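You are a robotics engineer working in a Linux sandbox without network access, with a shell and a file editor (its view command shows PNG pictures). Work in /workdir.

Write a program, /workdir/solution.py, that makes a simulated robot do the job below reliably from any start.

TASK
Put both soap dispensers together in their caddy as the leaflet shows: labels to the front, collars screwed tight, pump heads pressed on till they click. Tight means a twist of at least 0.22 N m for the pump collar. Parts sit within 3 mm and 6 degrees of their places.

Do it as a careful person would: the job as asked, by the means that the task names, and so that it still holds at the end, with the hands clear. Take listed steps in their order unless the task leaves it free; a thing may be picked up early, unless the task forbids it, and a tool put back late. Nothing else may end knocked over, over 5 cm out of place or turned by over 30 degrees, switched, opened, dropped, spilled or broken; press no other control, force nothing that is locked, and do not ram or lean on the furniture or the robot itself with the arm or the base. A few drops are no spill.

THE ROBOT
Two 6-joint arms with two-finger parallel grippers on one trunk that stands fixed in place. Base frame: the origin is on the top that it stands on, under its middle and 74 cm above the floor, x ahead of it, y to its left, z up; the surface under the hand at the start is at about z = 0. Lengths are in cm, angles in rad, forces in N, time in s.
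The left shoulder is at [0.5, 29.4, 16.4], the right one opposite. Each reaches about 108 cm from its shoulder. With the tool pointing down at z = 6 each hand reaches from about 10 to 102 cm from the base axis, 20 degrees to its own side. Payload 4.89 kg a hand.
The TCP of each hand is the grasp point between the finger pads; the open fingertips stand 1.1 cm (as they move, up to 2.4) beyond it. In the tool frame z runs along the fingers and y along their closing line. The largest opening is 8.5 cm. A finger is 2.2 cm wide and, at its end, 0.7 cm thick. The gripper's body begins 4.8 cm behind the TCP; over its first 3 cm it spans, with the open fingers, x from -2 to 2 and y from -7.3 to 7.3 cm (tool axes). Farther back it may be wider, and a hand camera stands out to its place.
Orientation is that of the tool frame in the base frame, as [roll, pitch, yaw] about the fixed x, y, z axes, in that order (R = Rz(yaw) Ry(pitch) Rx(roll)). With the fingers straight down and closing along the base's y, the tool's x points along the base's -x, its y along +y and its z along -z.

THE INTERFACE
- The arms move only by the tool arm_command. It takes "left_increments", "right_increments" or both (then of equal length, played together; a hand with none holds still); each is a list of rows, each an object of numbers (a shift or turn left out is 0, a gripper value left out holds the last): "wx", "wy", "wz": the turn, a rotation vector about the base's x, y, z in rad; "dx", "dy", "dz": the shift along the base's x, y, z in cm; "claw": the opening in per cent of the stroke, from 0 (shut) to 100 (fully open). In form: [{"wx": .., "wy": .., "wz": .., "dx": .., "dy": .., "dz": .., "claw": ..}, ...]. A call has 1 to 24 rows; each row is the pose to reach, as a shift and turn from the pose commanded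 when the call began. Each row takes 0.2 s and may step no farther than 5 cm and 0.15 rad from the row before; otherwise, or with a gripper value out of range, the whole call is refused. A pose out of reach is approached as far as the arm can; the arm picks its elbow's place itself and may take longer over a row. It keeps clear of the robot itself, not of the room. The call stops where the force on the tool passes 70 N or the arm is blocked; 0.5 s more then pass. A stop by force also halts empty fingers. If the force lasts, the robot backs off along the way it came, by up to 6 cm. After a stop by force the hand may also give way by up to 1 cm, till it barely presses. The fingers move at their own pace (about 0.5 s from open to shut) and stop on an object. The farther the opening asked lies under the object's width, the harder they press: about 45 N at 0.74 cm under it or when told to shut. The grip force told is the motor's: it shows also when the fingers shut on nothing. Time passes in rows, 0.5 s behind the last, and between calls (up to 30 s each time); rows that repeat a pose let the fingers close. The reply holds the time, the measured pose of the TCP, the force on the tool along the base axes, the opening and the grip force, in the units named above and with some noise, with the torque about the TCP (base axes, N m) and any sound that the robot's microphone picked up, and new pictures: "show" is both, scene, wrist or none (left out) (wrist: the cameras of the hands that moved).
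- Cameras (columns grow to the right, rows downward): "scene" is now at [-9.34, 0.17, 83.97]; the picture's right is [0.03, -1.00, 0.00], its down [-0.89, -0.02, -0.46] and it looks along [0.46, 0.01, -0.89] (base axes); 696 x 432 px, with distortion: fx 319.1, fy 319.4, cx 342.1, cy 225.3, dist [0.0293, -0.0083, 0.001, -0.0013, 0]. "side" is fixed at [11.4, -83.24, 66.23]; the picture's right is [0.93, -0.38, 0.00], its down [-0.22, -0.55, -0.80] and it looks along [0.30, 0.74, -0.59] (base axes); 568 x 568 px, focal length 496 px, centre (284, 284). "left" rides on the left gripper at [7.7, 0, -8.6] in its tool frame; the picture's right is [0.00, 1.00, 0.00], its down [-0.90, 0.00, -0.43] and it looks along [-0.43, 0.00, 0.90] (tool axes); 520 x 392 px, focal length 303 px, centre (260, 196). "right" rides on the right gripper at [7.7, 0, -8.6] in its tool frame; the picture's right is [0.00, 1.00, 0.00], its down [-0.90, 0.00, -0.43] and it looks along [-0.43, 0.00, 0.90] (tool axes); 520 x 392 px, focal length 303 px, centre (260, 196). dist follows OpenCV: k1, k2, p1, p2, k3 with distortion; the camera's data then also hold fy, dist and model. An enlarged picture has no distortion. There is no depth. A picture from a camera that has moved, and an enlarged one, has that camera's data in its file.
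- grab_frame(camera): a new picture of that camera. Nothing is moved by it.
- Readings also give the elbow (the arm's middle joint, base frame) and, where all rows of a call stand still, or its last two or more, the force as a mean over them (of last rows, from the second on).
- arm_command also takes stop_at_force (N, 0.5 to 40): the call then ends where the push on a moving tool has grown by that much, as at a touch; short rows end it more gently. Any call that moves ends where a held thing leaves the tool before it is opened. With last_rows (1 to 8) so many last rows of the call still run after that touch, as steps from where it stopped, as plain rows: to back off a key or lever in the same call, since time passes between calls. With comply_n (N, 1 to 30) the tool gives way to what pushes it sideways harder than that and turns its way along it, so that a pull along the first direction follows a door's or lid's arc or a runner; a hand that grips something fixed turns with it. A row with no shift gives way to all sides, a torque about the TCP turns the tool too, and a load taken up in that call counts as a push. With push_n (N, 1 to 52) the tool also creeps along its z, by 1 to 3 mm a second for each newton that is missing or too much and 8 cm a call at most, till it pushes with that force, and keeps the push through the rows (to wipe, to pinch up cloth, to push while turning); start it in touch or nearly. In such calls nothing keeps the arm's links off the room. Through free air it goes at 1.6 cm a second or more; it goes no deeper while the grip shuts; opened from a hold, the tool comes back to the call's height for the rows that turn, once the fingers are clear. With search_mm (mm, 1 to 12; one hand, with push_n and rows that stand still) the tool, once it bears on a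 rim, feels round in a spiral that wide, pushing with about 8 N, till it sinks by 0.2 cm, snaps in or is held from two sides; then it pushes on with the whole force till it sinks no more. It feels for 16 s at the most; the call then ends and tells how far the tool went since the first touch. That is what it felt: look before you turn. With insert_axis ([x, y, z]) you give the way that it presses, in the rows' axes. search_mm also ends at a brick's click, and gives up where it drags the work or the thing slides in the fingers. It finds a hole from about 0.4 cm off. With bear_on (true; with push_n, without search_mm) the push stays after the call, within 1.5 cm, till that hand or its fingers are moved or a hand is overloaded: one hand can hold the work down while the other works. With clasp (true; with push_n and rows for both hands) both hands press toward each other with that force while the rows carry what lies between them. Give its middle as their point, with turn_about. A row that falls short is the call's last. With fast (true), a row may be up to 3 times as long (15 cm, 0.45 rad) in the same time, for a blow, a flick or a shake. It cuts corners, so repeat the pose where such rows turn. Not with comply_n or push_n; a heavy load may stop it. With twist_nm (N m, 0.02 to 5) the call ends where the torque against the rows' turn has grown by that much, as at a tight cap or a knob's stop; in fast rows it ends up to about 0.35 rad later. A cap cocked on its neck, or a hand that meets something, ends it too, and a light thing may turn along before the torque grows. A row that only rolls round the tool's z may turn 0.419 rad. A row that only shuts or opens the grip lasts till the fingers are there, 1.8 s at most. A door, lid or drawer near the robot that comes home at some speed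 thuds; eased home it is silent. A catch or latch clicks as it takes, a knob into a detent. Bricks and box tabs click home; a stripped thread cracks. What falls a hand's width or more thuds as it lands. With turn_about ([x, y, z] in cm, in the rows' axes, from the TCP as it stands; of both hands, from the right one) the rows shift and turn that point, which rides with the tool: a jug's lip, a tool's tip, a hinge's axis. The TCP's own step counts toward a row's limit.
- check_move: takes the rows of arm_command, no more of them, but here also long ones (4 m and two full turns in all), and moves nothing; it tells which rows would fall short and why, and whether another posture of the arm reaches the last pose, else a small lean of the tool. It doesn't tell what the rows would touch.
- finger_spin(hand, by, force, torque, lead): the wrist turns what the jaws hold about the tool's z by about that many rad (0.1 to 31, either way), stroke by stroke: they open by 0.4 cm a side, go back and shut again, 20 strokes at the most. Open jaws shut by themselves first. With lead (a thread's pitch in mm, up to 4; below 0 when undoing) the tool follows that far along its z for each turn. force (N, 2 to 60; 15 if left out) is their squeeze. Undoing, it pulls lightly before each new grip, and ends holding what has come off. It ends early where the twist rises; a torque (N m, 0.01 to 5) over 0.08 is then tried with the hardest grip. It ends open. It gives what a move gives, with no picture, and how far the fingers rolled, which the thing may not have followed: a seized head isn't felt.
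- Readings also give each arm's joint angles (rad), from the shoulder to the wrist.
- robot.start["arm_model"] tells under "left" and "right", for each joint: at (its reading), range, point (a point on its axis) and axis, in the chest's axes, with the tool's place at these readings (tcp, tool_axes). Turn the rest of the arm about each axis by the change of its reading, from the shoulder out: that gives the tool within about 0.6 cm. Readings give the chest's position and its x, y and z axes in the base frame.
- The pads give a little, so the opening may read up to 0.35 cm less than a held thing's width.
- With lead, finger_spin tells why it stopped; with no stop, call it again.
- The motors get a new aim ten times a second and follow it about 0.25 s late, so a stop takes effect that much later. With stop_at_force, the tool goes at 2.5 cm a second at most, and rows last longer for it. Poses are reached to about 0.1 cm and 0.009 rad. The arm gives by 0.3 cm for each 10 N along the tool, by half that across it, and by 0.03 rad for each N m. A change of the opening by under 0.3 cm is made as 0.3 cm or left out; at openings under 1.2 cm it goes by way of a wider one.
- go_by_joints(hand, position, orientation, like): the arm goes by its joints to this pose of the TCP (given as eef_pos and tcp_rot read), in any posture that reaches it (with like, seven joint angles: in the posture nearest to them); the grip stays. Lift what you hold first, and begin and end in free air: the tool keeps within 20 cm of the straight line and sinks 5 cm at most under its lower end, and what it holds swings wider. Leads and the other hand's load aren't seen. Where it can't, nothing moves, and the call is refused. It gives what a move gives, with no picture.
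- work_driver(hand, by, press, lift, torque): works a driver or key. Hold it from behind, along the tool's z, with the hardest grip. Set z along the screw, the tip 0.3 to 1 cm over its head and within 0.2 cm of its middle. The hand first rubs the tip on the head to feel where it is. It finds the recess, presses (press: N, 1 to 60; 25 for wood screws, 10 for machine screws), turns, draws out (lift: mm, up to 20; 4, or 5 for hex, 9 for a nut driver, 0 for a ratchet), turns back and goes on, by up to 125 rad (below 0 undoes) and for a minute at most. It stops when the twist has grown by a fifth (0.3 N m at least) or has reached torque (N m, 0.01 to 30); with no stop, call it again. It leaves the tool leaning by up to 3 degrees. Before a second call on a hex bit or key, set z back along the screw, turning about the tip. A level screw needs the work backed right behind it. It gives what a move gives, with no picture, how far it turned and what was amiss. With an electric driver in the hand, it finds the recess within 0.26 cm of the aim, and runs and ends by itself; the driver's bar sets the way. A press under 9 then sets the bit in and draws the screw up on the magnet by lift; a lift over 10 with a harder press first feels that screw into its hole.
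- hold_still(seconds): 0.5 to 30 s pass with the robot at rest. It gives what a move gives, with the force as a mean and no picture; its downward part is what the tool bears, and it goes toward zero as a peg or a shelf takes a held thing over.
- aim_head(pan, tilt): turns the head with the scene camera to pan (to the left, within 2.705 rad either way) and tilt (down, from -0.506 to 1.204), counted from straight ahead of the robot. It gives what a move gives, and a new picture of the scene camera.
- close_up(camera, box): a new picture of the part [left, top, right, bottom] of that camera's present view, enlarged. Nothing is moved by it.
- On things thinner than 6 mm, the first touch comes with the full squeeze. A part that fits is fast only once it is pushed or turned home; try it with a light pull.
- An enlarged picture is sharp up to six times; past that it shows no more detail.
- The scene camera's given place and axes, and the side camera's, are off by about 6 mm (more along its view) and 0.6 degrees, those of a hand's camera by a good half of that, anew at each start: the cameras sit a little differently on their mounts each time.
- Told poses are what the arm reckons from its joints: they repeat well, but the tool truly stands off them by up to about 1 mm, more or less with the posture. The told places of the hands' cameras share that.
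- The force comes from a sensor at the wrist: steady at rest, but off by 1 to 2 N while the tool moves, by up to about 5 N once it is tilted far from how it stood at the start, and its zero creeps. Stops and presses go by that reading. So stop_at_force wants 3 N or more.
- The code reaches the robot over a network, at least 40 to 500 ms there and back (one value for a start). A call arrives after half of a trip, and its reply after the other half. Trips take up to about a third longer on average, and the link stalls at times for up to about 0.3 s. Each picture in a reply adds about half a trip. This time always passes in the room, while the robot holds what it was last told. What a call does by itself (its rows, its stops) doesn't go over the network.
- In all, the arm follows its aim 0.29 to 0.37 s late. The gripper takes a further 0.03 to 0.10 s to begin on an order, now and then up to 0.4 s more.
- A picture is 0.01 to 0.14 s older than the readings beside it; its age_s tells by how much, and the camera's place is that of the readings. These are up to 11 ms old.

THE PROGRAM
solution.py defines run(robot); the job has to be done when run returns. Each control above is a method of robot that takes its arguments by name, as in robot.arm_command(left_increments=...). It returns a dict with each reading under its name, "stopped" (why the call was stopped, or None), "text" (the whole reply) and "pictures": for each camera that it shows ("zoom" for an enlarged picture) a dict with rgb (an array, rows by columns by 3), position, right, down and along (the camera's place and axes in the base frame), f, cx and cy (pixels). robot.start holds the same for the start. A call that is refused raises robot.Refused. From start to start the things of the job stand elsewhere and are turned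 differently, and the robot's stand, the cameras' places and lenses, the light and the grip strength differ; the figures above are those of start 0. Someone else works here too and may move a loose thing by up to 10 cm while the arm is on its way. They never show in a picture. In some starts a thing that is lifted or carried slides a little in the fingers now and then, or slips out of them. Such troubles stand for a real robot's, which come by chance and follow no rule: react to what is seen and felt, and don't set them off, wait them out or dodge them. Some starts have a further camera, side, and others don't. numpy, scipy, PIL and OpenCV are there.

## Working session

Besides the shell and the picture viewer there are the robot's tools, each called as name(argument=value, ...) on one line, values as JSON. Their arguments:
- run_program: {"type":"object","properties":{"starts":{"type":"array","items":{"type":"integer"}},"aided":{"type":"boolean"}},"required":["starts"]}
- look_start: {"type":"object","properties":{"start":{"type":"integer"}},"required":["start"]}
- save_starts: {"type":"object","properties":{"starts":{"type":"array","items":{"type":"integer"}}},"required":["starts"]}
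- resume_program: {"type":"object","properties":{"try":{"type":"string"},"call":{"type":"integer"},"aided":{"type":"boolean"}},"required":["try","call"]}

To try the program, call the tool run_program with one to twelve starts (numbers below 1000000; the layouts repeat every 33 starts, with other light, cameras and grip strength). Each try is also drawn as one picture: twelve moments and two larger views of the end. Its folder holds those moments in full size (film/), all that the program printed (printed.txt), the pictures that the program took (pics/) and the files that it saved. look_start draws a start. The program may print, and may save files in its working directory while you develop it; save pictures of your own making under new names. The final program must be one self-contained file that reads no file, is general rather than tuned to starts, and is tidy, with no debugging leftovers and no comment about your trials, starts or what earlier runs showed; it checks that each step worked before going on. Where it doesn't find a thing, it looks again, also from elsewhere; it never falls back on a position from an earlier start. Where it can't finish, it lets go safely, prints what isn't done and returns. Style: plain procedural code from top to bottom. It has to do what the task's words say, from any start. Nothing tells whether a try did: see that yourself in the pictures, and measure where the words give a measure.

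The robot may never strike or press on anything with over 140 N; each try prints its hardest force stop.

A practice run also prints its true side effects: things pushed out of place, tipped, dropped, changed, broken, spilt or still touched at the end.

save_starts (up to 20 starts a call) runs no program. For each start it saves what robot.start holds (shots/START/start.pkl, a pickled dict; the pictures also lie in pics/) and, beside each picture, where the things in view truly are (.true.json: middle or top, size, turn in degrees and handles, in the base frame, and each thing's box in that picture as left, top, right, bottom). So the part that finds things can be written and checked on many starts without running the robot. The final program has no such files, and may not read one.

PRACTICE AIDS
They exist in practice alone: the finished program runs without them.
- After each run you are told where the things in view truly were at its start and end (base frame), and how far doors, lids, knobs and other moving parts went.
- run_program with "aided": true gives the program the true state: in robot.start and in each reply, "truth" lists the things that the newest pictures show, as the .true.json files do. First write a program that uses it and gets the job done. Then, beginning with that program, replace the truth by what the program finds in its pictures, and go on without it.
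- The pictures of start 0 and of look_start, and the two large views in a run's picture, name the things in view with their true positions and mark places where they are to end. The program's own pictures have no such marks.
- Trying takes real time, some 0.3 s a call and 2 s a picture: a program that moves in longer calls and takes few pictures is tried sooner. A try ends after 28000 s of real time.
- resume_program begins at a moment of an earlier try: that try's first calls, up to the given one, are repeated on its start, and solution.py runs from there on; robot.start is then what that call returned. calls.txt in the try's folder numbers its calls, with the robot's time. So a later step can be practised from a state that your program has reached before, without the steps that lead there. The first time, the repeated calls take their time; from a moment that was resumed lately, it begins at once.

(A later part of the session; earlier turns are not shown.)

View /workdir/v/a.png

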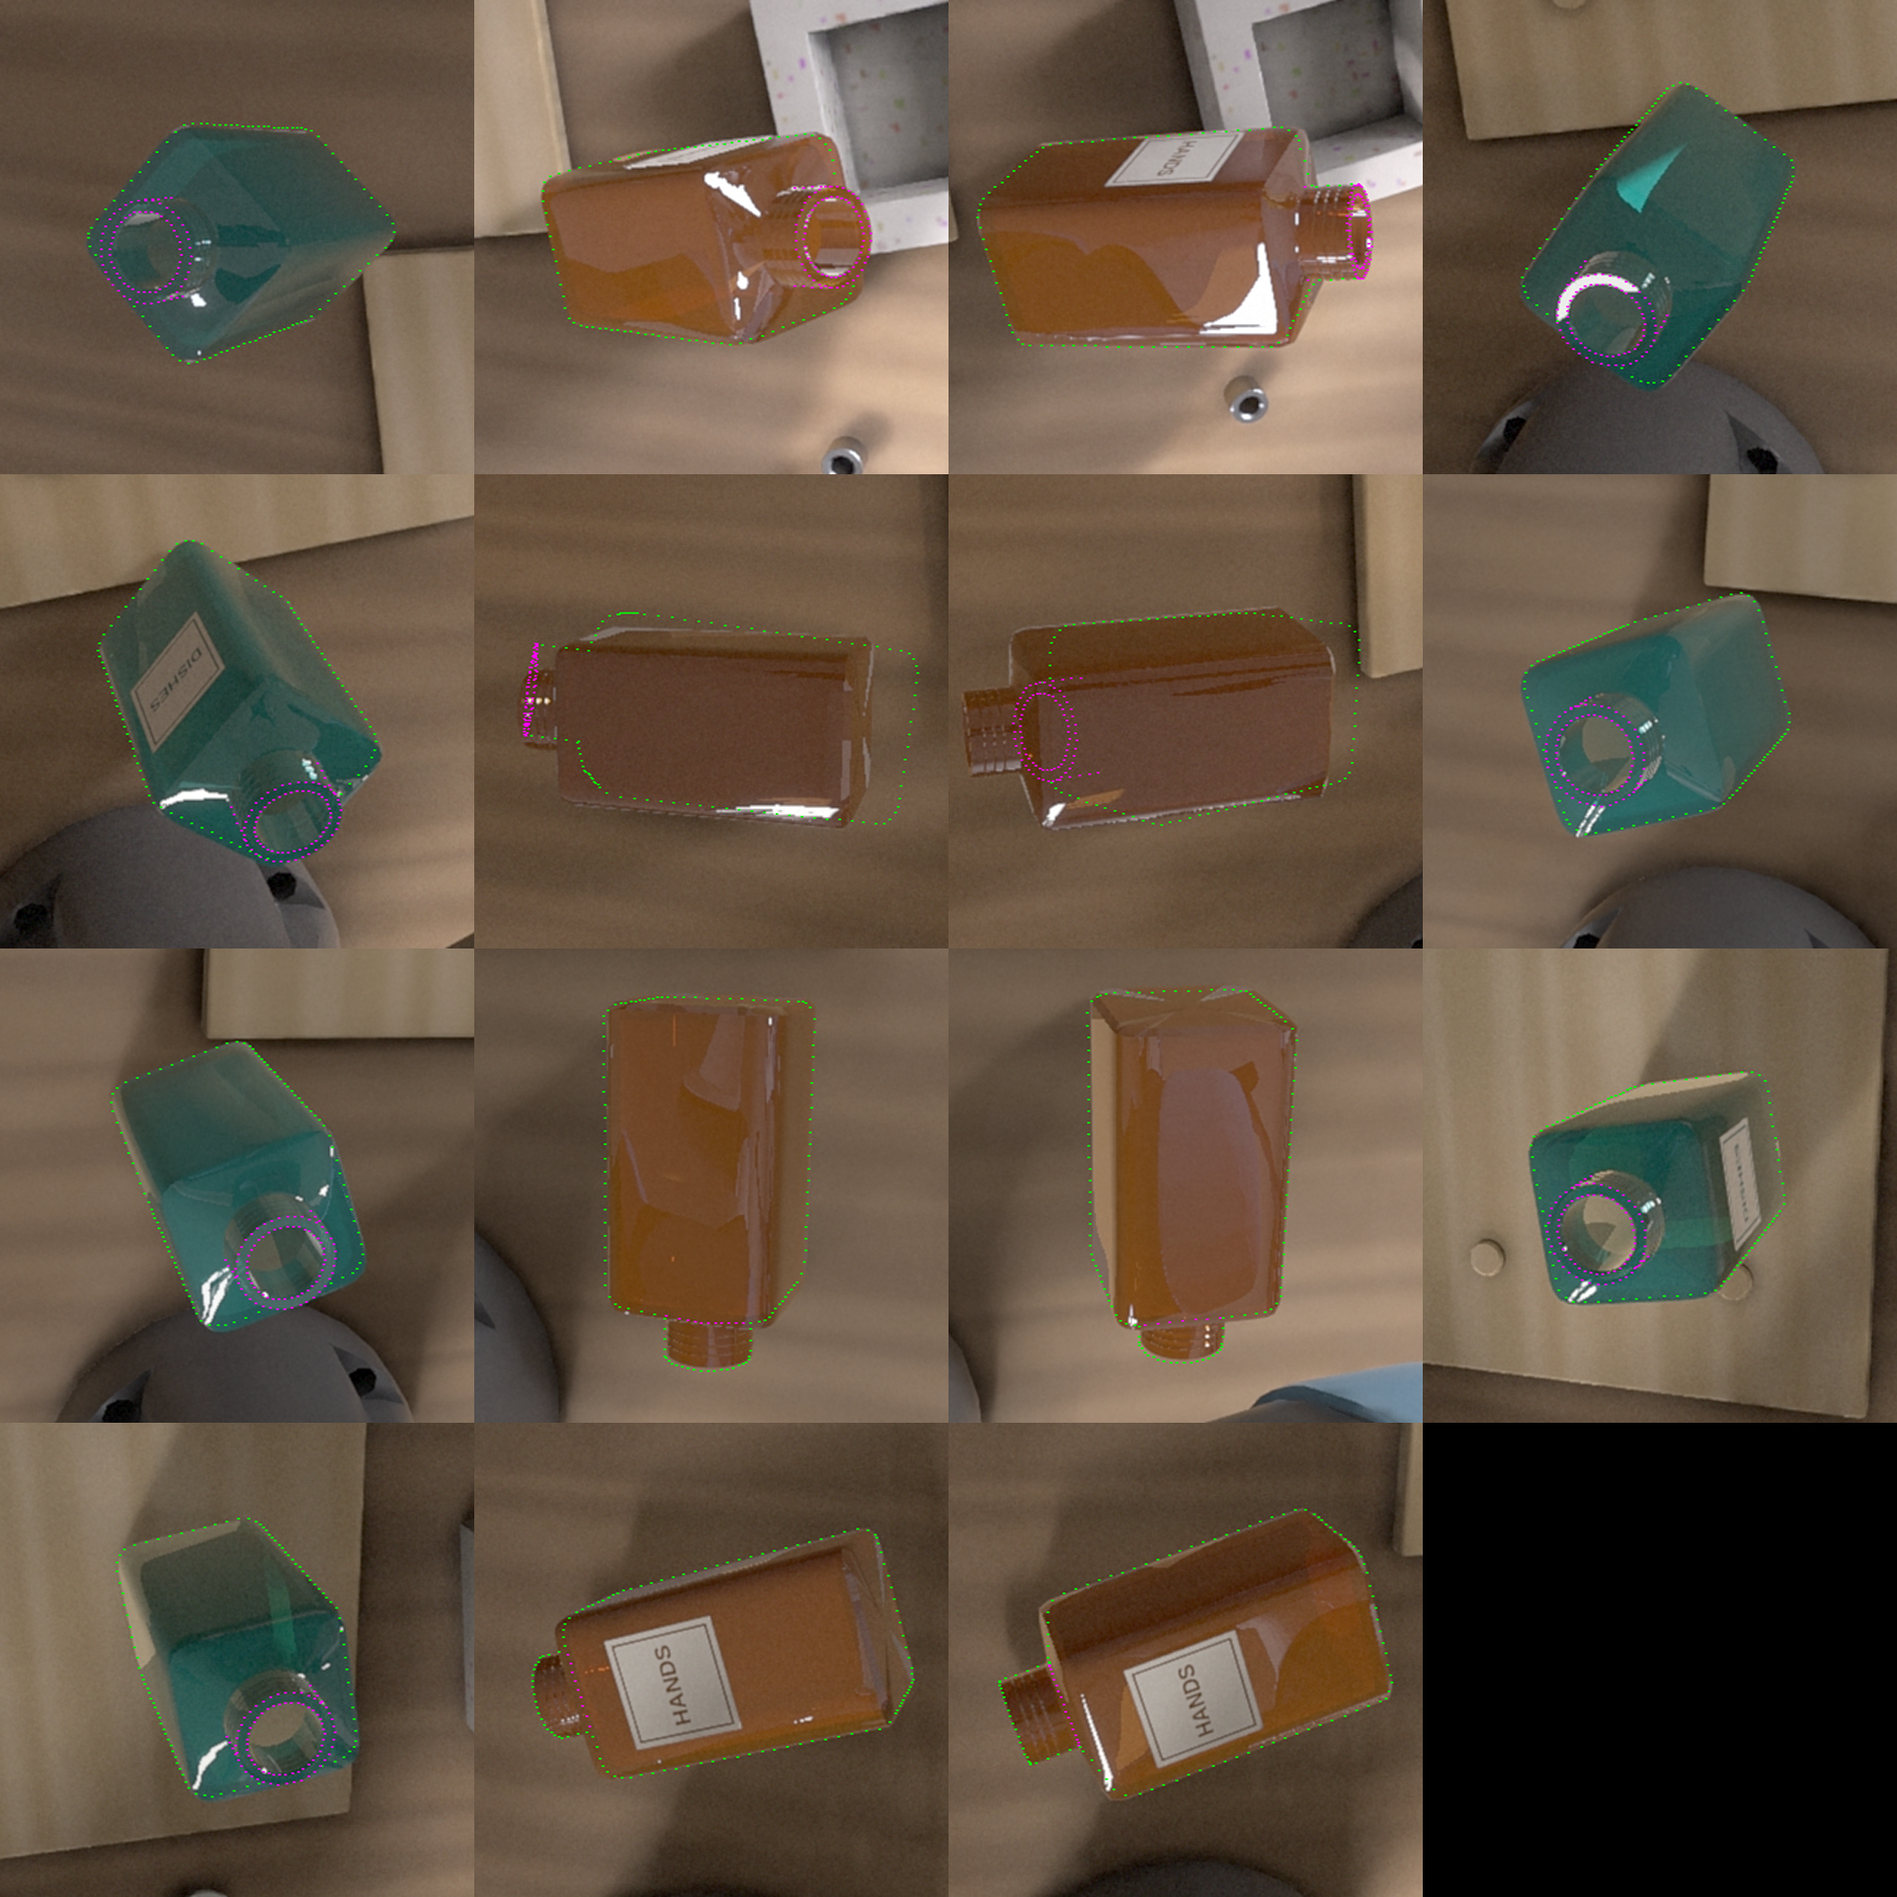

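```bash
cd /workdir && ls && cat src/a_geometry.py
```

```text
base.py
cv1.py
dev.py
e1.py
e2.py
e3.py
e4.py
e5.py
e6.py
e7.py
e8.py
e9.py
gv.py
kin.py
o1.txt
o2.txt
pics
runs
sh.py
sheet.py
shots
solution.py
src
start0
t_bot.py
t_cal.py
t_dim.py
t_fin.py
t_fix.py
t_res.py
t_ring.py
t_small.py
tab.py
tab2.py
v
import functools
import itertools
from types import SimpleNamespace

import cv2
import numpy as np
from scipy.spatial import ConvexHull
from scipy.spatial.transform import Rotation

HANDS = ('left', 'right')
X, Y, Z = np.eye(3)
S = SimpleNamespace()                   # the robot, its last reply and all that is known of the bench


# ---------------------------------------------------------------- frames

def unit(v):
    v = np.asarray(v, float)
    return v / (np.linalg.norm(v, axis=-1, keepdims=True) + 1e-12)


def frame(place=(0, 0, 0), turn=(0, 0, 0)):
    T = np.eye(4)
    T[:3, :3] = cv2.Rodrigues(np.asarray(turn, float))[0]
    T[:3, 3] = place
    return T


def turned(axis, degrees):
    return frame(turn=axis * np.radians(degrees))


def turn_of(T):
    return Rotation.from_matrix(T[:3, :3]).as_rotvec()


def inverse(T):
    back = np.eye(4)
    back[:3, :3] = T[:3, :3].T
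    back[:3, 3] = -T[:3, 3] @ T[:3, :3]
    return back


def apply(T, points):
    return np.asarray(points, float) @ T[:3, :3].T + T[:3, 3]


def nudged(T, shift, turn, pivot):
    """T turned about the pivot and then shifted, all in the outer frame."""
    return frame(pivot + shift, turn) @ frame(-pivot) @ T


def angle_between(a, b):
    return np.degrees(np.arccos(np.clip(unit(a) @ unit(b), -1, 1)))


def gap_between(A, B):
    return np.linalg.norm(A[:3, 3] - B[:3, 3])


def yaw_of(T):
    return np.degrees(np.arctan2(T[1, 0], T[0, 0]))


def aligning(a, b):
    """The shortest turn that takes the direction a to b."""
    return unit(np.cross(a, b)) * np.radians(angle_between(a, b))


def spread(reach, step):
    return np.linspace(-reach, reach, 2 * int(round(reach / step)) + 1)


def grid(*axes):
    return np.stack(np.meshgrid(*axes, indexing='ij'), -1).reshape(-1, len(axes)).astype(float)


# ---------------------------------------------------------------- shapes
# A shape is a set of convex solids. Its z is its upright axis, its x its front, its origin under its foot.

def ring(z, radius, half_x=0, half_y=0, sides=40):
    """A circle, or with half_x and half_y a rectangle of those half sizes with corners of that radius."""
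    a = (np.arange(sides) + 0.5) * 2 * np.pi / sides
    core = np.maximum([half_x - radius, half_y - radius], 0)
    round_part = np.c_[np.cos(a), np.sin(a)]
    return np.c_[np.sign(round_part) * core + radius * round_part, np.full(sides, z)]


def lathe(*profile, sides=40):
    return np.vstack([ring(*step, sides=sides) for step in profile])


def oblong(z, half_x, half_y, x=0, y=0):
    return np.array([(x + i * half_x, y + j * half_y, z) for i, j in ((1, 1), (-1, 1), (-1, -1), (1, -1))])


def bore_lines(height, radius, chamfer):
    """The rims of a chamfered hole along z, as seen from above and from below."""
    inner = [ring(z, radius) for z in (chamfer, height - chamfer)]
    return ([(path, Z) for path in (ring(height, radius + chamfer), *inner)]
            + [(path, -Z) for path in (ring(0, radius + chamfer), *inner)])


def planes_of(points):
    return np.unique(ConvexHull(points).equations.round(5), axis=0)


def edges_of(points, bend):
    """Rows of start, end, the normals of both faces and whether the edge shows from any side."""
    hull = ConvexHull(points)
    normals = hull.equations[:, :3]
    rows = []
    for i, k in itertools.product(range(len(normals)), range(3)):
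        j = hull.neighbors[i, k]
        if i < j and normals[i] @ normals[j] < 0.99999:
            a, b = hull.points[np.delete(hull.simplices[i], k)]
            rows.append(np.r_[a, b, normals[i], normals[j], angle_between(normals[i], normals[j]) > bend])
    return rows


def make_shape(solids, lines=(), plain=(), bore=0, bend=25, tint=(0, 0, 0), spacing=0.15):
    """lines: (closed path, normal of its face). plain: solids whose edges aren't looked for. bore: radius of a hole along z.
    tint: weights of log brightness, log red/green and log green/blue that tell the thing from wood."""
    rows = [row for points in solids for row in edges_of(points, bend)]
    rows += [np.r_[a, b, normal, normal, 1] for path, normal in lines for a, b in zip(path, np.roll(path, 1, 0))]
    samples = []
    for row in rows:
        span = row[3:6] - row[:3]
        count = max(1, int(round(np.linalg.norm(span) / spacing)))
        samples += [np.r_[row[:3] + span * (i + 0.5) / count, unit(span), row[6:], np.linalg.norm(span) / count]
                    for i in range(count)]
    samples = np.reshape(samples, (-1, 14))
    solids = [np.asarray(points, float) for points in (*solids, *plain)]
    corners = np.vstack(solids)
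    middle = (corners.min(0) + corners.max(0)) / 2
    return SimpleNamespace(solids=solids, planes=[planes_of(points) for points in solids], corners=corners, middle=middle,
                           radius=np.linalg.norm(corners - middle, axis=1).max(), height=corners[:, 2].max(), bore=bore,
                           point=samples[:, :3], tangent=samples[:, 3:6], side_a=samples[:, 6:9], side_b=samples[:, 9:12],
                           sharp=samples[:, 12] > 0, length=samples[:, 13], tint=np.array(tint, 'f4'))


GREY, DARK, WHITE = (0, -1.8, -1.8), (-0.5, -1.0, -1.0), (0.4, -1.5, -1.5)
AMBER, GREEN, PALE = (0, 4, 0), (0, -1.6, 0), (2, 0, 0)
POCKETS = {'amber bottle': -4.6, 'green bottle': 4.6}
CADDY_FLOOR, CADDY_TOP, BOARD_TOP = 0.8, 3.6, 1.0
LABEL = np.array([(2.7, y, z) for y, z in ((1.9, 4.2), (1.9, 8.0), (-1.9, 8.0), (-1.9, 4.2))])
RACK_PLACES = [(-7.5, -4.5, 1.4), (-7.5, 4.5, 1.4)]
BOTTLE = [np.vstack([lathe((0, 0.6, 2.45, 2.45), (0.3, 0.75, 2.7, 2.7), (8.7, 0.75, 2.7, 2.7), (9.1, 0.65, 2.5, 2.5), sides=16),
                     ring(9.7, 1.4)]), lathe((9.5, 1.4), (11.3, 1.4))]
STEM = [lathe((10.14, 0.385), (13.29, 0.385), (13.4, 0.285), sides=24)]
MOUTH = [(ring(11.3, 1.4), Z), (ring(11.3, 1.1), Z)]
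SHAPES = {
    'caddy': make_shape([], [(oblong(CADDY_TOP, 4.4, 9), Z)] + [(oblong(CADDY_TOP, 2.78, 2.78, y=y), Z) for y in POCKETS.values()],
                        [grid((-4.4, 4.4), (-9, 9), (0, CADDY_TOP))], spacing=0.4),
    'bottle board': make_shape([grid((-10, 10), (-10, 10), (0, BOARD_TOP))], tint=PALE, spacing=1),
    'pump board': make_shape([grid((-11, 11), (-11, 11), (0, BOARD_TOP)), grid((-8.95, -6.05), (-7.1, 7.1), (10.6, 11.4))],
                             plain=[grid((-8.5, -6.5), (-1.5, 1.5), (BOARD_TOP, 10.6))], tint=PALE, spacing=1),
    'leaflet': make_shape([[(x - back, y, z) for x, z in ((9.65, 0), (-3.8, 26.5)) for y in (-21, 21) for back in (0, 0.4)]],
                          plain=[[(x, y, z) for x, z in ((9, 0), (-9.65, 0), (-2.5, 23)) for y in (-17, 17)]], tint=GREY, spacing=1.5),
    'basket': make_shape([lathe((0, 3.5, 15, 10.5), (6.5, 4, 16, 11.5), sides=16)], tint=(0.8, 0, 1.2), spacing=1.5),
    'amber bottle': make_shape(BOTTLE, MOUTH, bend=180, tint=AMBER, spacing=0.4),
    'green bottle': make_shape(BOTTLE, MOUTH, bend=180, tint=GREEN, spacing=0.4),
    'seal': make_shape([lathe((0.63, 1.39), (0.8, 1.39)), lathe((0, 1.05), (0.63, 1.05))],
                       bore_lines(0.8, 0.775, 0.07), bore=0.775, tint=WHITE),
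    'insert': make_shape([*STEM, lathe((10, 1.29), (10.14, 1.29)), lathe((6.5, 0.225), (7.3, 0.675), (10, 0.675), sides=24),
                          lathe((0, 0.225), (6.5, 0.225), sides=16)], tint=WHITE),
    'collar': make_shape([lathe((0, 1.75), (2, 1.74))], [(ring(2, 0.425), Z), (ring(0, 1.45), -Z)], tint=AMBER),
    'sleeve': make_shape([lathe((0, 0.717), (0.04, 0.757), (1.16, 0.757), (1.2, 0.717))],
                         bore_lines(1.2, 0.42, 0.09), bore=0.42, tint=GREY, spacing=0.1),
    'head': make_shape([lathe((1.2, 1.3), (2, 1.3), (2.2, 1.1)), lathe((0, 0.75), (1.2, 0.75)),
                        grid((1, 3.95), (-0.39, 0.39), (1.38, 1.93))], tint=DARK),
    'arm base': make_shape([], plain=[lathe((0, 7.6), (2, 7.6), sides=16), lathe((0, 6.1), (22.5, 6.1), sides=16)]),
    'mast': make_shape([], plain=[lathe((0, 6), (90, 6), sides=12)]),
}


def fingertip(gap):
    """How far the fingertips stand beyond the TCP at that opening."""
    return np.sqrt(5.71 ** 2 - (gap / 2 - 0.49) ** 2) - 3.25


@functools.lru_cache(None)
def gripper_shape(gap):
    """The fingers and the palm in the tool frame, as far as the hand camera can see them."""
    tip, y = fingertip(gap), gap / 2
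    finger = [grid((-1.1, 1.1), (y, y + 0.7), (tip - 3.75, tip)), grid((-0.8, 0.8), (y + 0.7, y + 1.35), (tip - 3.75, tip - 0.5)),
              np.array([(x, *p) for x in (-1.8, 1.8) for p in ((y + 0.2, tip - 3.6), (y + 3.1, tip - 4.2), (7, -8), (1, -8))])]
    return make_shape([], plain=finger + [points * (1, -1, 1) for points in finger] + [grid((-2, 2), (-3, 3), (-10, -4.8))])


def make_thing(kind, pose):
    return SimpleNamespace(kind=kind, shape=SHAPES[kind], pose=pose, score=0.0)


def middle_of(thing):
    return apply(thing.pose, thing.shape.middle)


def tilt_of(pose):
    return angle_between(pose[:3, 2], Z)


def screened(points, eye, shape):
    """Which points the shape hides from the eye, all in the shape's frame."""
    hidden = np.zeros(len(points), bool)
    for planes in shape.planes:
        start = points @ planes[:, :3].T + planes[:, 3] + 0.03
        slope = (eye - points) @ planes[:, :3].T + 1e-9
        crossing = -start / slope
        hidden |= np.where(slope < 0, crossing, 0).max(1).clip(0) < np.where(slope > 0, crossing, 1).min(1).clip(None, 1)
    if shape.bore:
        mouth = shape.height - 0.1 if eye[2] > 0 else 0.1
        leaving = points + (eye - points) * ((mouth - points[:, 2:]) / (eye[2] - points[:, 2:])).clip(0, 1)
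        hidden &= np.maximum(np.hypot(*points.T[:2]), np.hypot(*leaving.T[:2])) > shape.bore + 0.02
    return hidden


def blocked(points, eye, things):
    """Which points any of the things hides from the eye."""
    hidden = np.zeros(len(points), bool)
    for thing in things:
        toward, rays = middle_of(thing) - eye, points - eye
        nearest = rays * np.clip(rays @ toward / (rays ** 2).sum(1), 0, 1)[:, None]
        near = np.linalg.norm(nearest - toward, axis=1) < thing.shape.radius
        if near.any():
            back = inverse(thing.pose)
            hidden[near] |= screened(apply(back, points[near]), apply(back, eye), thing.shape)
    return hidden


def outline(shape, pose, eye, others=()):
    """Points on the edges that the eye sees, with their directions, lengths and, on the silhouette, outward normals."""
    local_eye = apply(inverse(pose), eye)
    ray = local_eye - shape.point
    a, b = (ray * shape.side_a).sum(1) > 0, (ray * shape.side_b).sum(1) > 0
    seen = np.flatnonzero(np.where(shape.sharp, a | b, a != b))
    seen = seen[~screened(shape.point[seen], local_eye, shape)]
    outward = unit(np.cross(shape.tangent[seen], ray[seen]))
    outward *= np.sign((outward * (shape.side_a + shape.side_b)[seen]).sum(1))[:, None]
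    beside = shape.point[seen] + 0.15 * outward - unit(ray[seen]) * 2 * shape.radius
    outward[(a == b)[seen] | screened(beside, local_eye, shape)] = 0
    points = apply(pose, shape.point[seen])
    free = ~blocked(points, eye, others)
    R = pose[:3, :3].T
    return points[free], shape.tangent[seen][free] @ R, shape.length[seen][free], outward[free] @ R, shape.length[seen].sum()
```

```bash
cd /workdir && cat src/b_vision.py src/c_find.py
```

```text
# ---------------------------------------------------------------- pictures

def camera_pose(picture):
    pose = frame(picture['position'])
    axes = np.array([picture['right'], picture['down'], picture['along']], float).T
    pose[:3, :3] = Rotation.from_matrix(axes).as_matrix()
    return pose


def make_view(hand, picture, gap):
    """A picture with its colour and edge maps. Edges are kept as doubled-angle vectors."""
    smooth = cv2.GaussianBlur(picture['rgb'].astype('f4'), (0, 0), 1.0)
    level = cv2.GaussianBlur(smooth, (0, 0), 4) + 10
    gx, gy = (cv2.Sobel(smooth, -1, *order, scale=1 / 8) / level for order in ((1, 0), (0, 1)))
    edges = np.dstack([(gx * gx - gy * gy).sum(2), (2 * gx * gy).sum(2)])
    r, g, b = np.moveaxis(np.log(smooth + 6), 2, 0)
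    told = camera_pose(picture)
    fingers = SimpleNamespace(shape=gripper_shape(round(gap, 1)), pose=told @ inverse(S.mount[hand]))
    return SimpleNamespace(hand=hand, told=told, f=picture['f'], centre=np.array([picture['cx'], picture['cy']]) - 0.5,
                           size=np.array(smooth.shape[1::-1]), colour=np.dstack([(r + g + b) / 3, r - g, g - b]), edges=edges,
                           fingers=fingers, maps={}, rgb=picture['rgb'])


def eye_pose(view):
    return view.told @ S.correction[view.hand]


def project(view, points):
    local = apply(inverse(eye_pose(view)), points)
    return local[..., :2] / np.maximum(local[..., 2:], 0.1) * view.f + view.centre


def pixels_per_cm(view, point):
    return view.f / max(apply(inverse(eye_pose(view)), point)[2], 1.0)


def in_picture(view, pixels, border=3):
    return ((pixels > border) & (pixels < view.size - 1 - border)).all(-1)


def sample(image, pixels):
    pixels = np.atleast_2d(pixels)
    return cv2.remap(image, pixels.reshape(-1, *pixels.shape[-2:]).astype('f4'), None, cv2.INTER_LINEAR,
                     borderMode=cv2.BORDER_REPLICATE).reshape(pixels.shape[:-1] + image.shape[2:])


def saturated(power):
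    return power / (power + 0.04 ** 2)


def across(edges, normals):
    """How strongly the sampled edge vectors run across the normals."""
    x, y = normals[..., 0], normals[..., 1]
    return edges[..., 0] * (x * x - y * y) + edges[..., 1] * 2 * x * y


def blurred_edges(view, blur):
    """Edges thinned to lines, then spread so that a clear one gives about 1 within the blur (pixels)."""
    if 'thin' not in view.maps:
        power = np.linalg.norm(view.edges, axis=2)
        angle = np.arctan2(view.edges[..., 1], view.edges[..., 0]) / 2
        here, step = np.dstack(np.meshgrid(*map(np.arange, view.size))), np.dstack([np.cos(angle), np.sin(angle)])
        crest = (power >= sample(power, here + step)) & (power > sample(power, here - step))
        view.maps['thin'] = view.edges * (crest * saturated(power) / (power + 1e-12))[..., None]
    blur = 1.3 ** round(np.log(max(blur, 0.8)) / np.log(1.3))
    if blur not in view.maps:
        view.maps[blur] = cv2.GaussianBlur(view.maps['thin'], (0, 0), blur) * np.float32(2.5 * blur)
    return view.maps[blur]


def cover(view, things, margin=4):
    """A mask that is 0 where the fingers or the things are in the picture and 1 elsewhere."""
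    mask = np.ones(view.size[::-1], 'f4')
    for thing in (view.fingers, *things):
        for points in thing.shape.solids:
            corners = project(view, apply(thing.pose, points)).clip(-9000, 9000).astype('i4')
            cv2.fillConvexPoly(mask, cv2.convexHull(corners), 0)
    mask[[0, -1]] = mask[:, [0, -1]] = 0
    return cv2.erode(mask, np.ones((2 * margin + 1,) * 2, 'u1'))


# ---------------------------------------------------------------- matching shapes to pictures

def rate(shape, pose, shifts, views, blur, others=(), wide=False):
    """How well the shape's edges and colour show in the views, for each shift of the pose: 0 (not) to 1.
    wide: the shifts span the bench, so only the edges that are seen from above count."""
    total, weight, most = np.zeros(len(shifts)), np.zeros(len(shifts)), 0
    for view in views:
        eye, middle = eye_pose(view)[:3, 3], apply(pose, shape.middle)
        if wide:
            points, tangents, lengths, outward, whole = outline(shape, pose, middle + (-20, 0, 200))
        elif in_picture(view, project(view, middle), -shape.radius * pixels_per_cm(view, middle)):
            points, tangents, lengths, outward, whole = outline(shape, pose, eye, [view.fingers, *others])
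        else:
            continue
        if len(points) < 4:
            continue
        pick = np.searchsorted(np.cumsum(lengths), (np.arange(60) + 0.5) / 60 * lengths.sum())
        back = inverse(eye_pose(view))
        local = (apply(back, points[pick]) + (shifts @ back[:3, :3].T)[:, None]).astype('f4')
        rays = local[..., :2] / np.maximum(local[..., 2:], 1)
        pixels = rays * np.float32(view.f) + view.centre.astype('f4')
        along = (tangents[pick] @ back[:3, :3].T).astype('f4')
        normals = (along[:, :2] - rays * along[:, 2:])[..., ::-1] * np.float32([1, -1])
        scale = pixels_per_cm(view, middle)
        value = (across(sample(blurred_edges(view, blur * scale), pixels), normals) / (normals ** 2).sum(2)).clip(0, 1)
        rim = outward[pick].any(1)
        if shape.tint.any() and rim.any():
            out = (outward[pick][rim] @ back[:3, :3].T).astype('f4')
            out = (out[:, :2] - rays[:, rim] * out[:, 2:]) * np.float32(max(1.5, (blur + 0.03 * shape.radius) * scale))
            tinted = view.colour @ shape.tint
            contrast = sample(tinted, pixels[:, rim] - out) - sample(tinted, pixels[:, rim] + out)
            value[:, rim] = (value[:, rim] + contrast.clip(-1, 1)) / 2
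        if wide and 'open' not in view.maps:
            view.maps['open'] = cover(view, [])
        shown = (sample(view.maps['open'], pixels) if wide else in_picture(view, pixels)) * (lengths.sum() / whole / 60)
        total += (value * shown).sum(1) * scale
        weight += shown.sum(1) * scale
        most = max(most, scale)
    return total / (weight + 0.25 * most + 1e-9)


def measure(thing, view, reach, others):
    """For each edge point: the point, the gradient of its pixel offset by its place, the offset to the nearest edge, a weight."""
    pose = eye_pose(view)
    points, tangents, lengths, outward, whole = outline(thing.shape, thing.pose, pose[:3, 3], [view.fingers, *others])
    inside = in_picture(view, project(view, points))
    points, tangents, lengths = points[inside], tangents[inside], lengths[inside]
    if len(points) < 4:
        return np.zeros((0, 3)), np.zeros((0, 3)), np.zeros(0), np.zeros(0)
    pixels = project(view, points)
    along = (project(view, points + 0.01 * tangents) - pixels) * 100
    normals = unit(along)[:, ::-1] * (1, -1)
    sigma = max(1.2, reach * pixels_per_cm(view, points.mean(0)))
    steps = spread(2.5 * sigma + 1.5, 1)
    line = pixels[:, None] + steps[:, None] * normals[:, None]
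    edges = sum(sample(view.edges, line + k * unit(along)[:, None]) for k in (-1.5, 0, 1.5)) / 3
    strength = np.sqrt(across(edges, normals[:, None]).clip(0))
    before, at, after = strength[:, :-2], strength[:, 1:-1], strength[:, 2:]
    offsets = steps[1:-1] + ((after - before) / (2 * np.maximum(2 * at - before - after, 1e-9))).clip(-1, 1) * (steps[1] - steps[0])
    merit = ((at >= before) & (at > after)) * saturated(at ** 2) * np.exp(-0.5 * (offsets / sigma) ** 2)
    best = np.arange(len(points)), merit.argmax(1)
    local = apply(inverse(pose), points)
    slopes = np.c_[normals, -(normals * local[:, :2]).sum(1) / local[:, 2]] * (view.f / local[:, 2:]) @ pose[:3, :3].T
    span = lengths * np.linalg.norm(along, axis=1)
    return points, slopes, offsets[best], merit[best] * span / (span.sum() / 40 + 6) / sigma ** 2


def fit(thing, views, give, reach, others=(), axes=np.eye(3)):
    """Moves the thing onto its edges. give: how far it may shift (cm) and turn (rad) along each of the axes."""
    prior, moved = np.diag(1 / np.square(give)), np.zeros(6)
    for step in np.r_[reach * 0.7 ** np.arange(8), 0, 0, 0]:
        pivot = middle_of(thing)
        normal, pull = prior.copy(), -prior @ moved
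        for view in views:
            points, slopes, offsets, weights = measure(thing, view, step, others)
            J = np.c_[slopes @ axes, np.cross(points - pivot, slopes) @ axes]
            normal += J.T * weights @ J
            pull += J.T * weights @ offsets
        change = np.linalg.solve(normal, pull)
        moved += change
        thing.pose = nudged(thing.pose, axes @ change[:3], axes @ change[3:], pivot)
    thing.score = rate(thing.shape, thing.pose, np.zeros((1, 3)), views, 0.03, others)[0]
    return thing.score


def calibrate(hand, caddy, views, others):
    """Finds how the camera sits on the hand, together with the caddy's place, from views at several wrist angles."""
    prior = np.diag(1 / np.square([1, 1, 0.02, 0.001, 0.001, 0.1] + [0.3, 0.3, 0.6] + [0.005] * 3))
    moved = np.zeros(12)
    for step in np.r_[0.4 * 0.75 ** np.arange(10), 0, 0, 0]:
        pivot = middle_of(caddy)
        normal, pull = prior.copy(), -prior @ moved
        for view in views:
            points, slopes, offsets, weights = measure(caddy, view, step, others)
            R, eye = eye_pose(view)[:3, :3], eye_pose(view)[:3, 3]
            J = np.c_[slopes, np.cross(points - pivot, slopes), -slopes @ R, -np.cross(points - eye, slopes) @ R]
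            normal += J.T * weights @ J
            pull += J.T * weights @ offsets
        change = np.linalg.solve(normal, pull)
        moved += change
        caddy.pose = nudged(caddy.pose, change[:3], change[3:6], pivot)
        S.correction[hand] = S.correction[hand] @ frame(change[6:9], change[9:])
    return min(rate(caddy.shape, caddy.pose, np.zeros((1, 3)), [view], 0.03, others)[0] for view in views)


# ---------------------------------------------------------------- finding things

FREE = (1, 1, 1, 0.3, 0.3, 0.3)
LEVEL = (1, 1, 0.003, 0.0005, 0.0005, 0.3)
FIXTURES = {'caddy': ((18, 48), (-25, 35), 50), 'pump board': ((22, 48), (-42, 12), 20), 'bottle board': ((22, 48), (10, 56), 25),
            'leaflet': ((44, 70), (-20, 32), 20), 'basket': ((24, 48), (-70, -26), 12)}


def of_kind(*kinds):
    return [thing for thing in S.things if thing.kind in kinds]


def all_but(*things):
    return [other for other in S.things if not any(other is thing for thing in things)]


def depth_in(thing, points):
    """The points' distances from the thing, at the least; below 0 inside it."""
    local = apply(inverse(thing.pose), points)
    return np.min([(local @ planes[:, :3].T + planes[:, 3]).max(1) for planes in thing.shape.planes], axis=0)


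def ground_under(place):
    """The height of what a thing at that place would lie on."""
    for kinds, top in ((['caddy'], CADDY_TOP), (['bottle board', 'pump board'], BOARD_TOP)):
        if any(depth_in(thing, [(*place[:2], top - 0.5)])[0] < 0 for thing in of_kind(*kinds)):
            return top
    return 0.0


def resting(shape, turn, place, ground):
    """The pose with that turn, its middle over the place and its lowest point on the ground."""
    pose = turn.copy()
    pose[:3, 3] = 0
    pose[:3, 3] = np.r_[(place - apply(pose, shape.middle))[:2], ground - apply(pose, shape.corners)[:, 2].min()]
    return pose


def find_fixture(kind, views):
    """Searches the bench for a piece of furniture that faces the robot."""
    shape, (x_range, y_range, yaw_reach) = SHAPES[kind], FIXTURES[kind]
    centre = np.array([np.mean(x_range), np.mean(y_range), 0])
    places = grid(np.arange(*x_range), np.arange(*y_range), [0])
    for other in S.things:
        places = places[depth_in(other, places + 0.5 * Z) > np.abs(shape.corners[:, :2]).max(0).min() - 3]
    shifts = places - centre
    found = []
    for yaw in 180 + spread(yaw_reach, 70 / shape.radius):
        pose = frame(centre) @ turned(Z, yaw)
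        scores = rate(shape, pose, shifts, views, 0.6, wide=True)
        found.append((scores.max(), frame(shifts[scores.argmax()]) @ pose))
    things = [make_thing(kind, pose) for _, pose in sorted(found, key=lambda entry: -entry[0])[:3]]
    return max(things, key=lambda thing: fit(thing, views, LEVEL, 0.8, S.things))


def blobs(kind, views, count):
    """The places where the kind's colour stands out most from its surroundings."""
    shape, step = SHAPES[kind], 0.3
    xs, ys = np.arange(2, 72, step), np.arange(-62, 74, step)
    size, heights = (2.0, (2.7, 5.7)) if kind in POCKETS else (min(0.45 * shape.radius, 0.8), (1.0, 2.0))
    masks = [cover(view, [thing for thing in S.things if 'board' not in thing.kind]) for view in views]
    found = []
    for z in heights:
        cells = grid(xs, ys, [z]).reshape(len(xs), len(ys), 3)
        total = weight = 0
        for view, mask in zip(views, masks):
            pixels = project(view, cells)
            seen = sample(mask, pixels)
            value = sample(view.colour @ shape.tint, pixels) * seen
            near, far = ([cv2.GaussianBlur(image, (0, 0), k * size / step) + 1e-6 for image in (value, seen)] for k in (1, 2.5))
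            share = near[1] * seen
            total, weight = total + share * (near[0] / near[1] - far[0] / far[1]), weight + share
        response = total / (weight + 0.3)
        peaks = (response == cv2.dilate(response, np.ones((int(3 * size / step) | 1,) * 2))) & (response > 0.04)
        found += zip(response[peaks], cells[peaks])
    places = []
    for _, place in sorted(found, key=lambda entry: -entry[0]):
        if all(np.hypot(*(place - other)[:2]) > 2 * size for other in places):
            places.append(place)
    return places[:count]


def attitudes(kind, tilts):
    """Turns in which a thing of that kind may lie, at those tilts."""
    spins = range(0, 90, 15) if kind in POCKETS else range(0, 360, 15) if kind == 'head' else [0]
    rolls = (0, 45) if kind in POCKETS else (0, 90, 180, 270) if kind == 'head' else [0]
    for tilt in tilts:
        if tilt in (0, 180):
            yield from (turned(Z, spin) @ turned(Y, tilt) for spin in spins)
        else:
            headings = range(0, 360, 30 if tilt < 50 else 10 if kind == 'insert' else 20)
            yield from (turned(Z, heading) @ turned(Y, tilt) @ turned(Z, roll) for heading in headings for roll in rolls)


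def settle(thing, views, reach, others):
    """Fits the thing freely; where it comes out close to lying flat on the ground, it is held to that."""
    free = make_thing(thing.kind, thing.pose)
    fit(free, views, FREE, reach, others)
    downs = [-Z, Z] + ([X, -X, Y, -Y] if thing.kind in POCKETS else [])
    down = min((free.pose[:3, :3] @ d for d in downs), key=lambda d: d[2])
    if thing.kind in ('collar', 'sleeve') and abs(tilt_of(free.pose) - 90) < 25:
        down = unit(np.cross(np.cross(Z, free.pose[:3, 2]), free.pose[:3, 2])) * -1
        down *= -np.sign(down[2])
    thing.pose, thing.score, thing.level = free.pose, free.score, False
    if angle_between(down, -Z) < (6 if thing.kind in POCKETS else 25):
        middle = middle_of(free)
        for ground in {ground_under(middle + 0.4 * d) for d in (X, -X, Y, -Y)}:
            flat = make_thing(thing.kind, resting(thing.shape, frame(turn=aligning(down, -Z)) @ free.pose, middle, ground))
            if fit(flat, views, LEVEL, reach, others) > thing.score - (0 if thing.level else 0.04):
                thing.pose, thing.score, thing.level = flat.pose, flat.score, True
    return thing.score


def identify(kind, place, views, tilts, reach, others):
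    """The pose near the place that suits the views best."""
    shape = SHAPES[kind]
    step = min(0.7, 0.2 * shape.radius)
    shifts = grid(spread(reach, step), spread(reach, step), [0])
    found = []
    for turn in attitudes(kind, tilts):
        pose = resting(shape, turn, place, ground_under(place))
        scores = rate(shape, pose, shifts, views, 0.5 * step, others)
        found.append((scores.max(), frame(shifts[scores.argmax()]) @ pose))
    things = [make_thing(kind, pose) for _, pose in sorted(found, key=lambda entry: -entry[0])[:5 if len(found) > 30 else 1]]
    return max(things, key=lambda thing: settle(thing, views, 0.7 * step, others))


LEANS = {'amber bottle': (0, 18, 40, 62, 90), 'green bottle': (0, 18, 40, 62, 90), 'seal': (0, 45, 135, 180),
         'collar': (0, 30, 90, 180), 'sleeve': (0, 90), 'head': (0, 90, 180), 'insert': (90,)}
GOOD_ENOUGH = 0.3


def find_parts(kind, views, count, tilts):
    """Up to that many parts of the kind that aren't known yet, the clearest first."""
    found = [identify(kind, place, views, tilts, 3.0 if kind in POCKETS else 0.35 * SHAPES[kind].radius + 0.3, S.things)
             for place in blobs(kind, views, 2 if kind in POCKETS else 8)]
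    return sorted(found, key=lambda thing: -thing.score)
```

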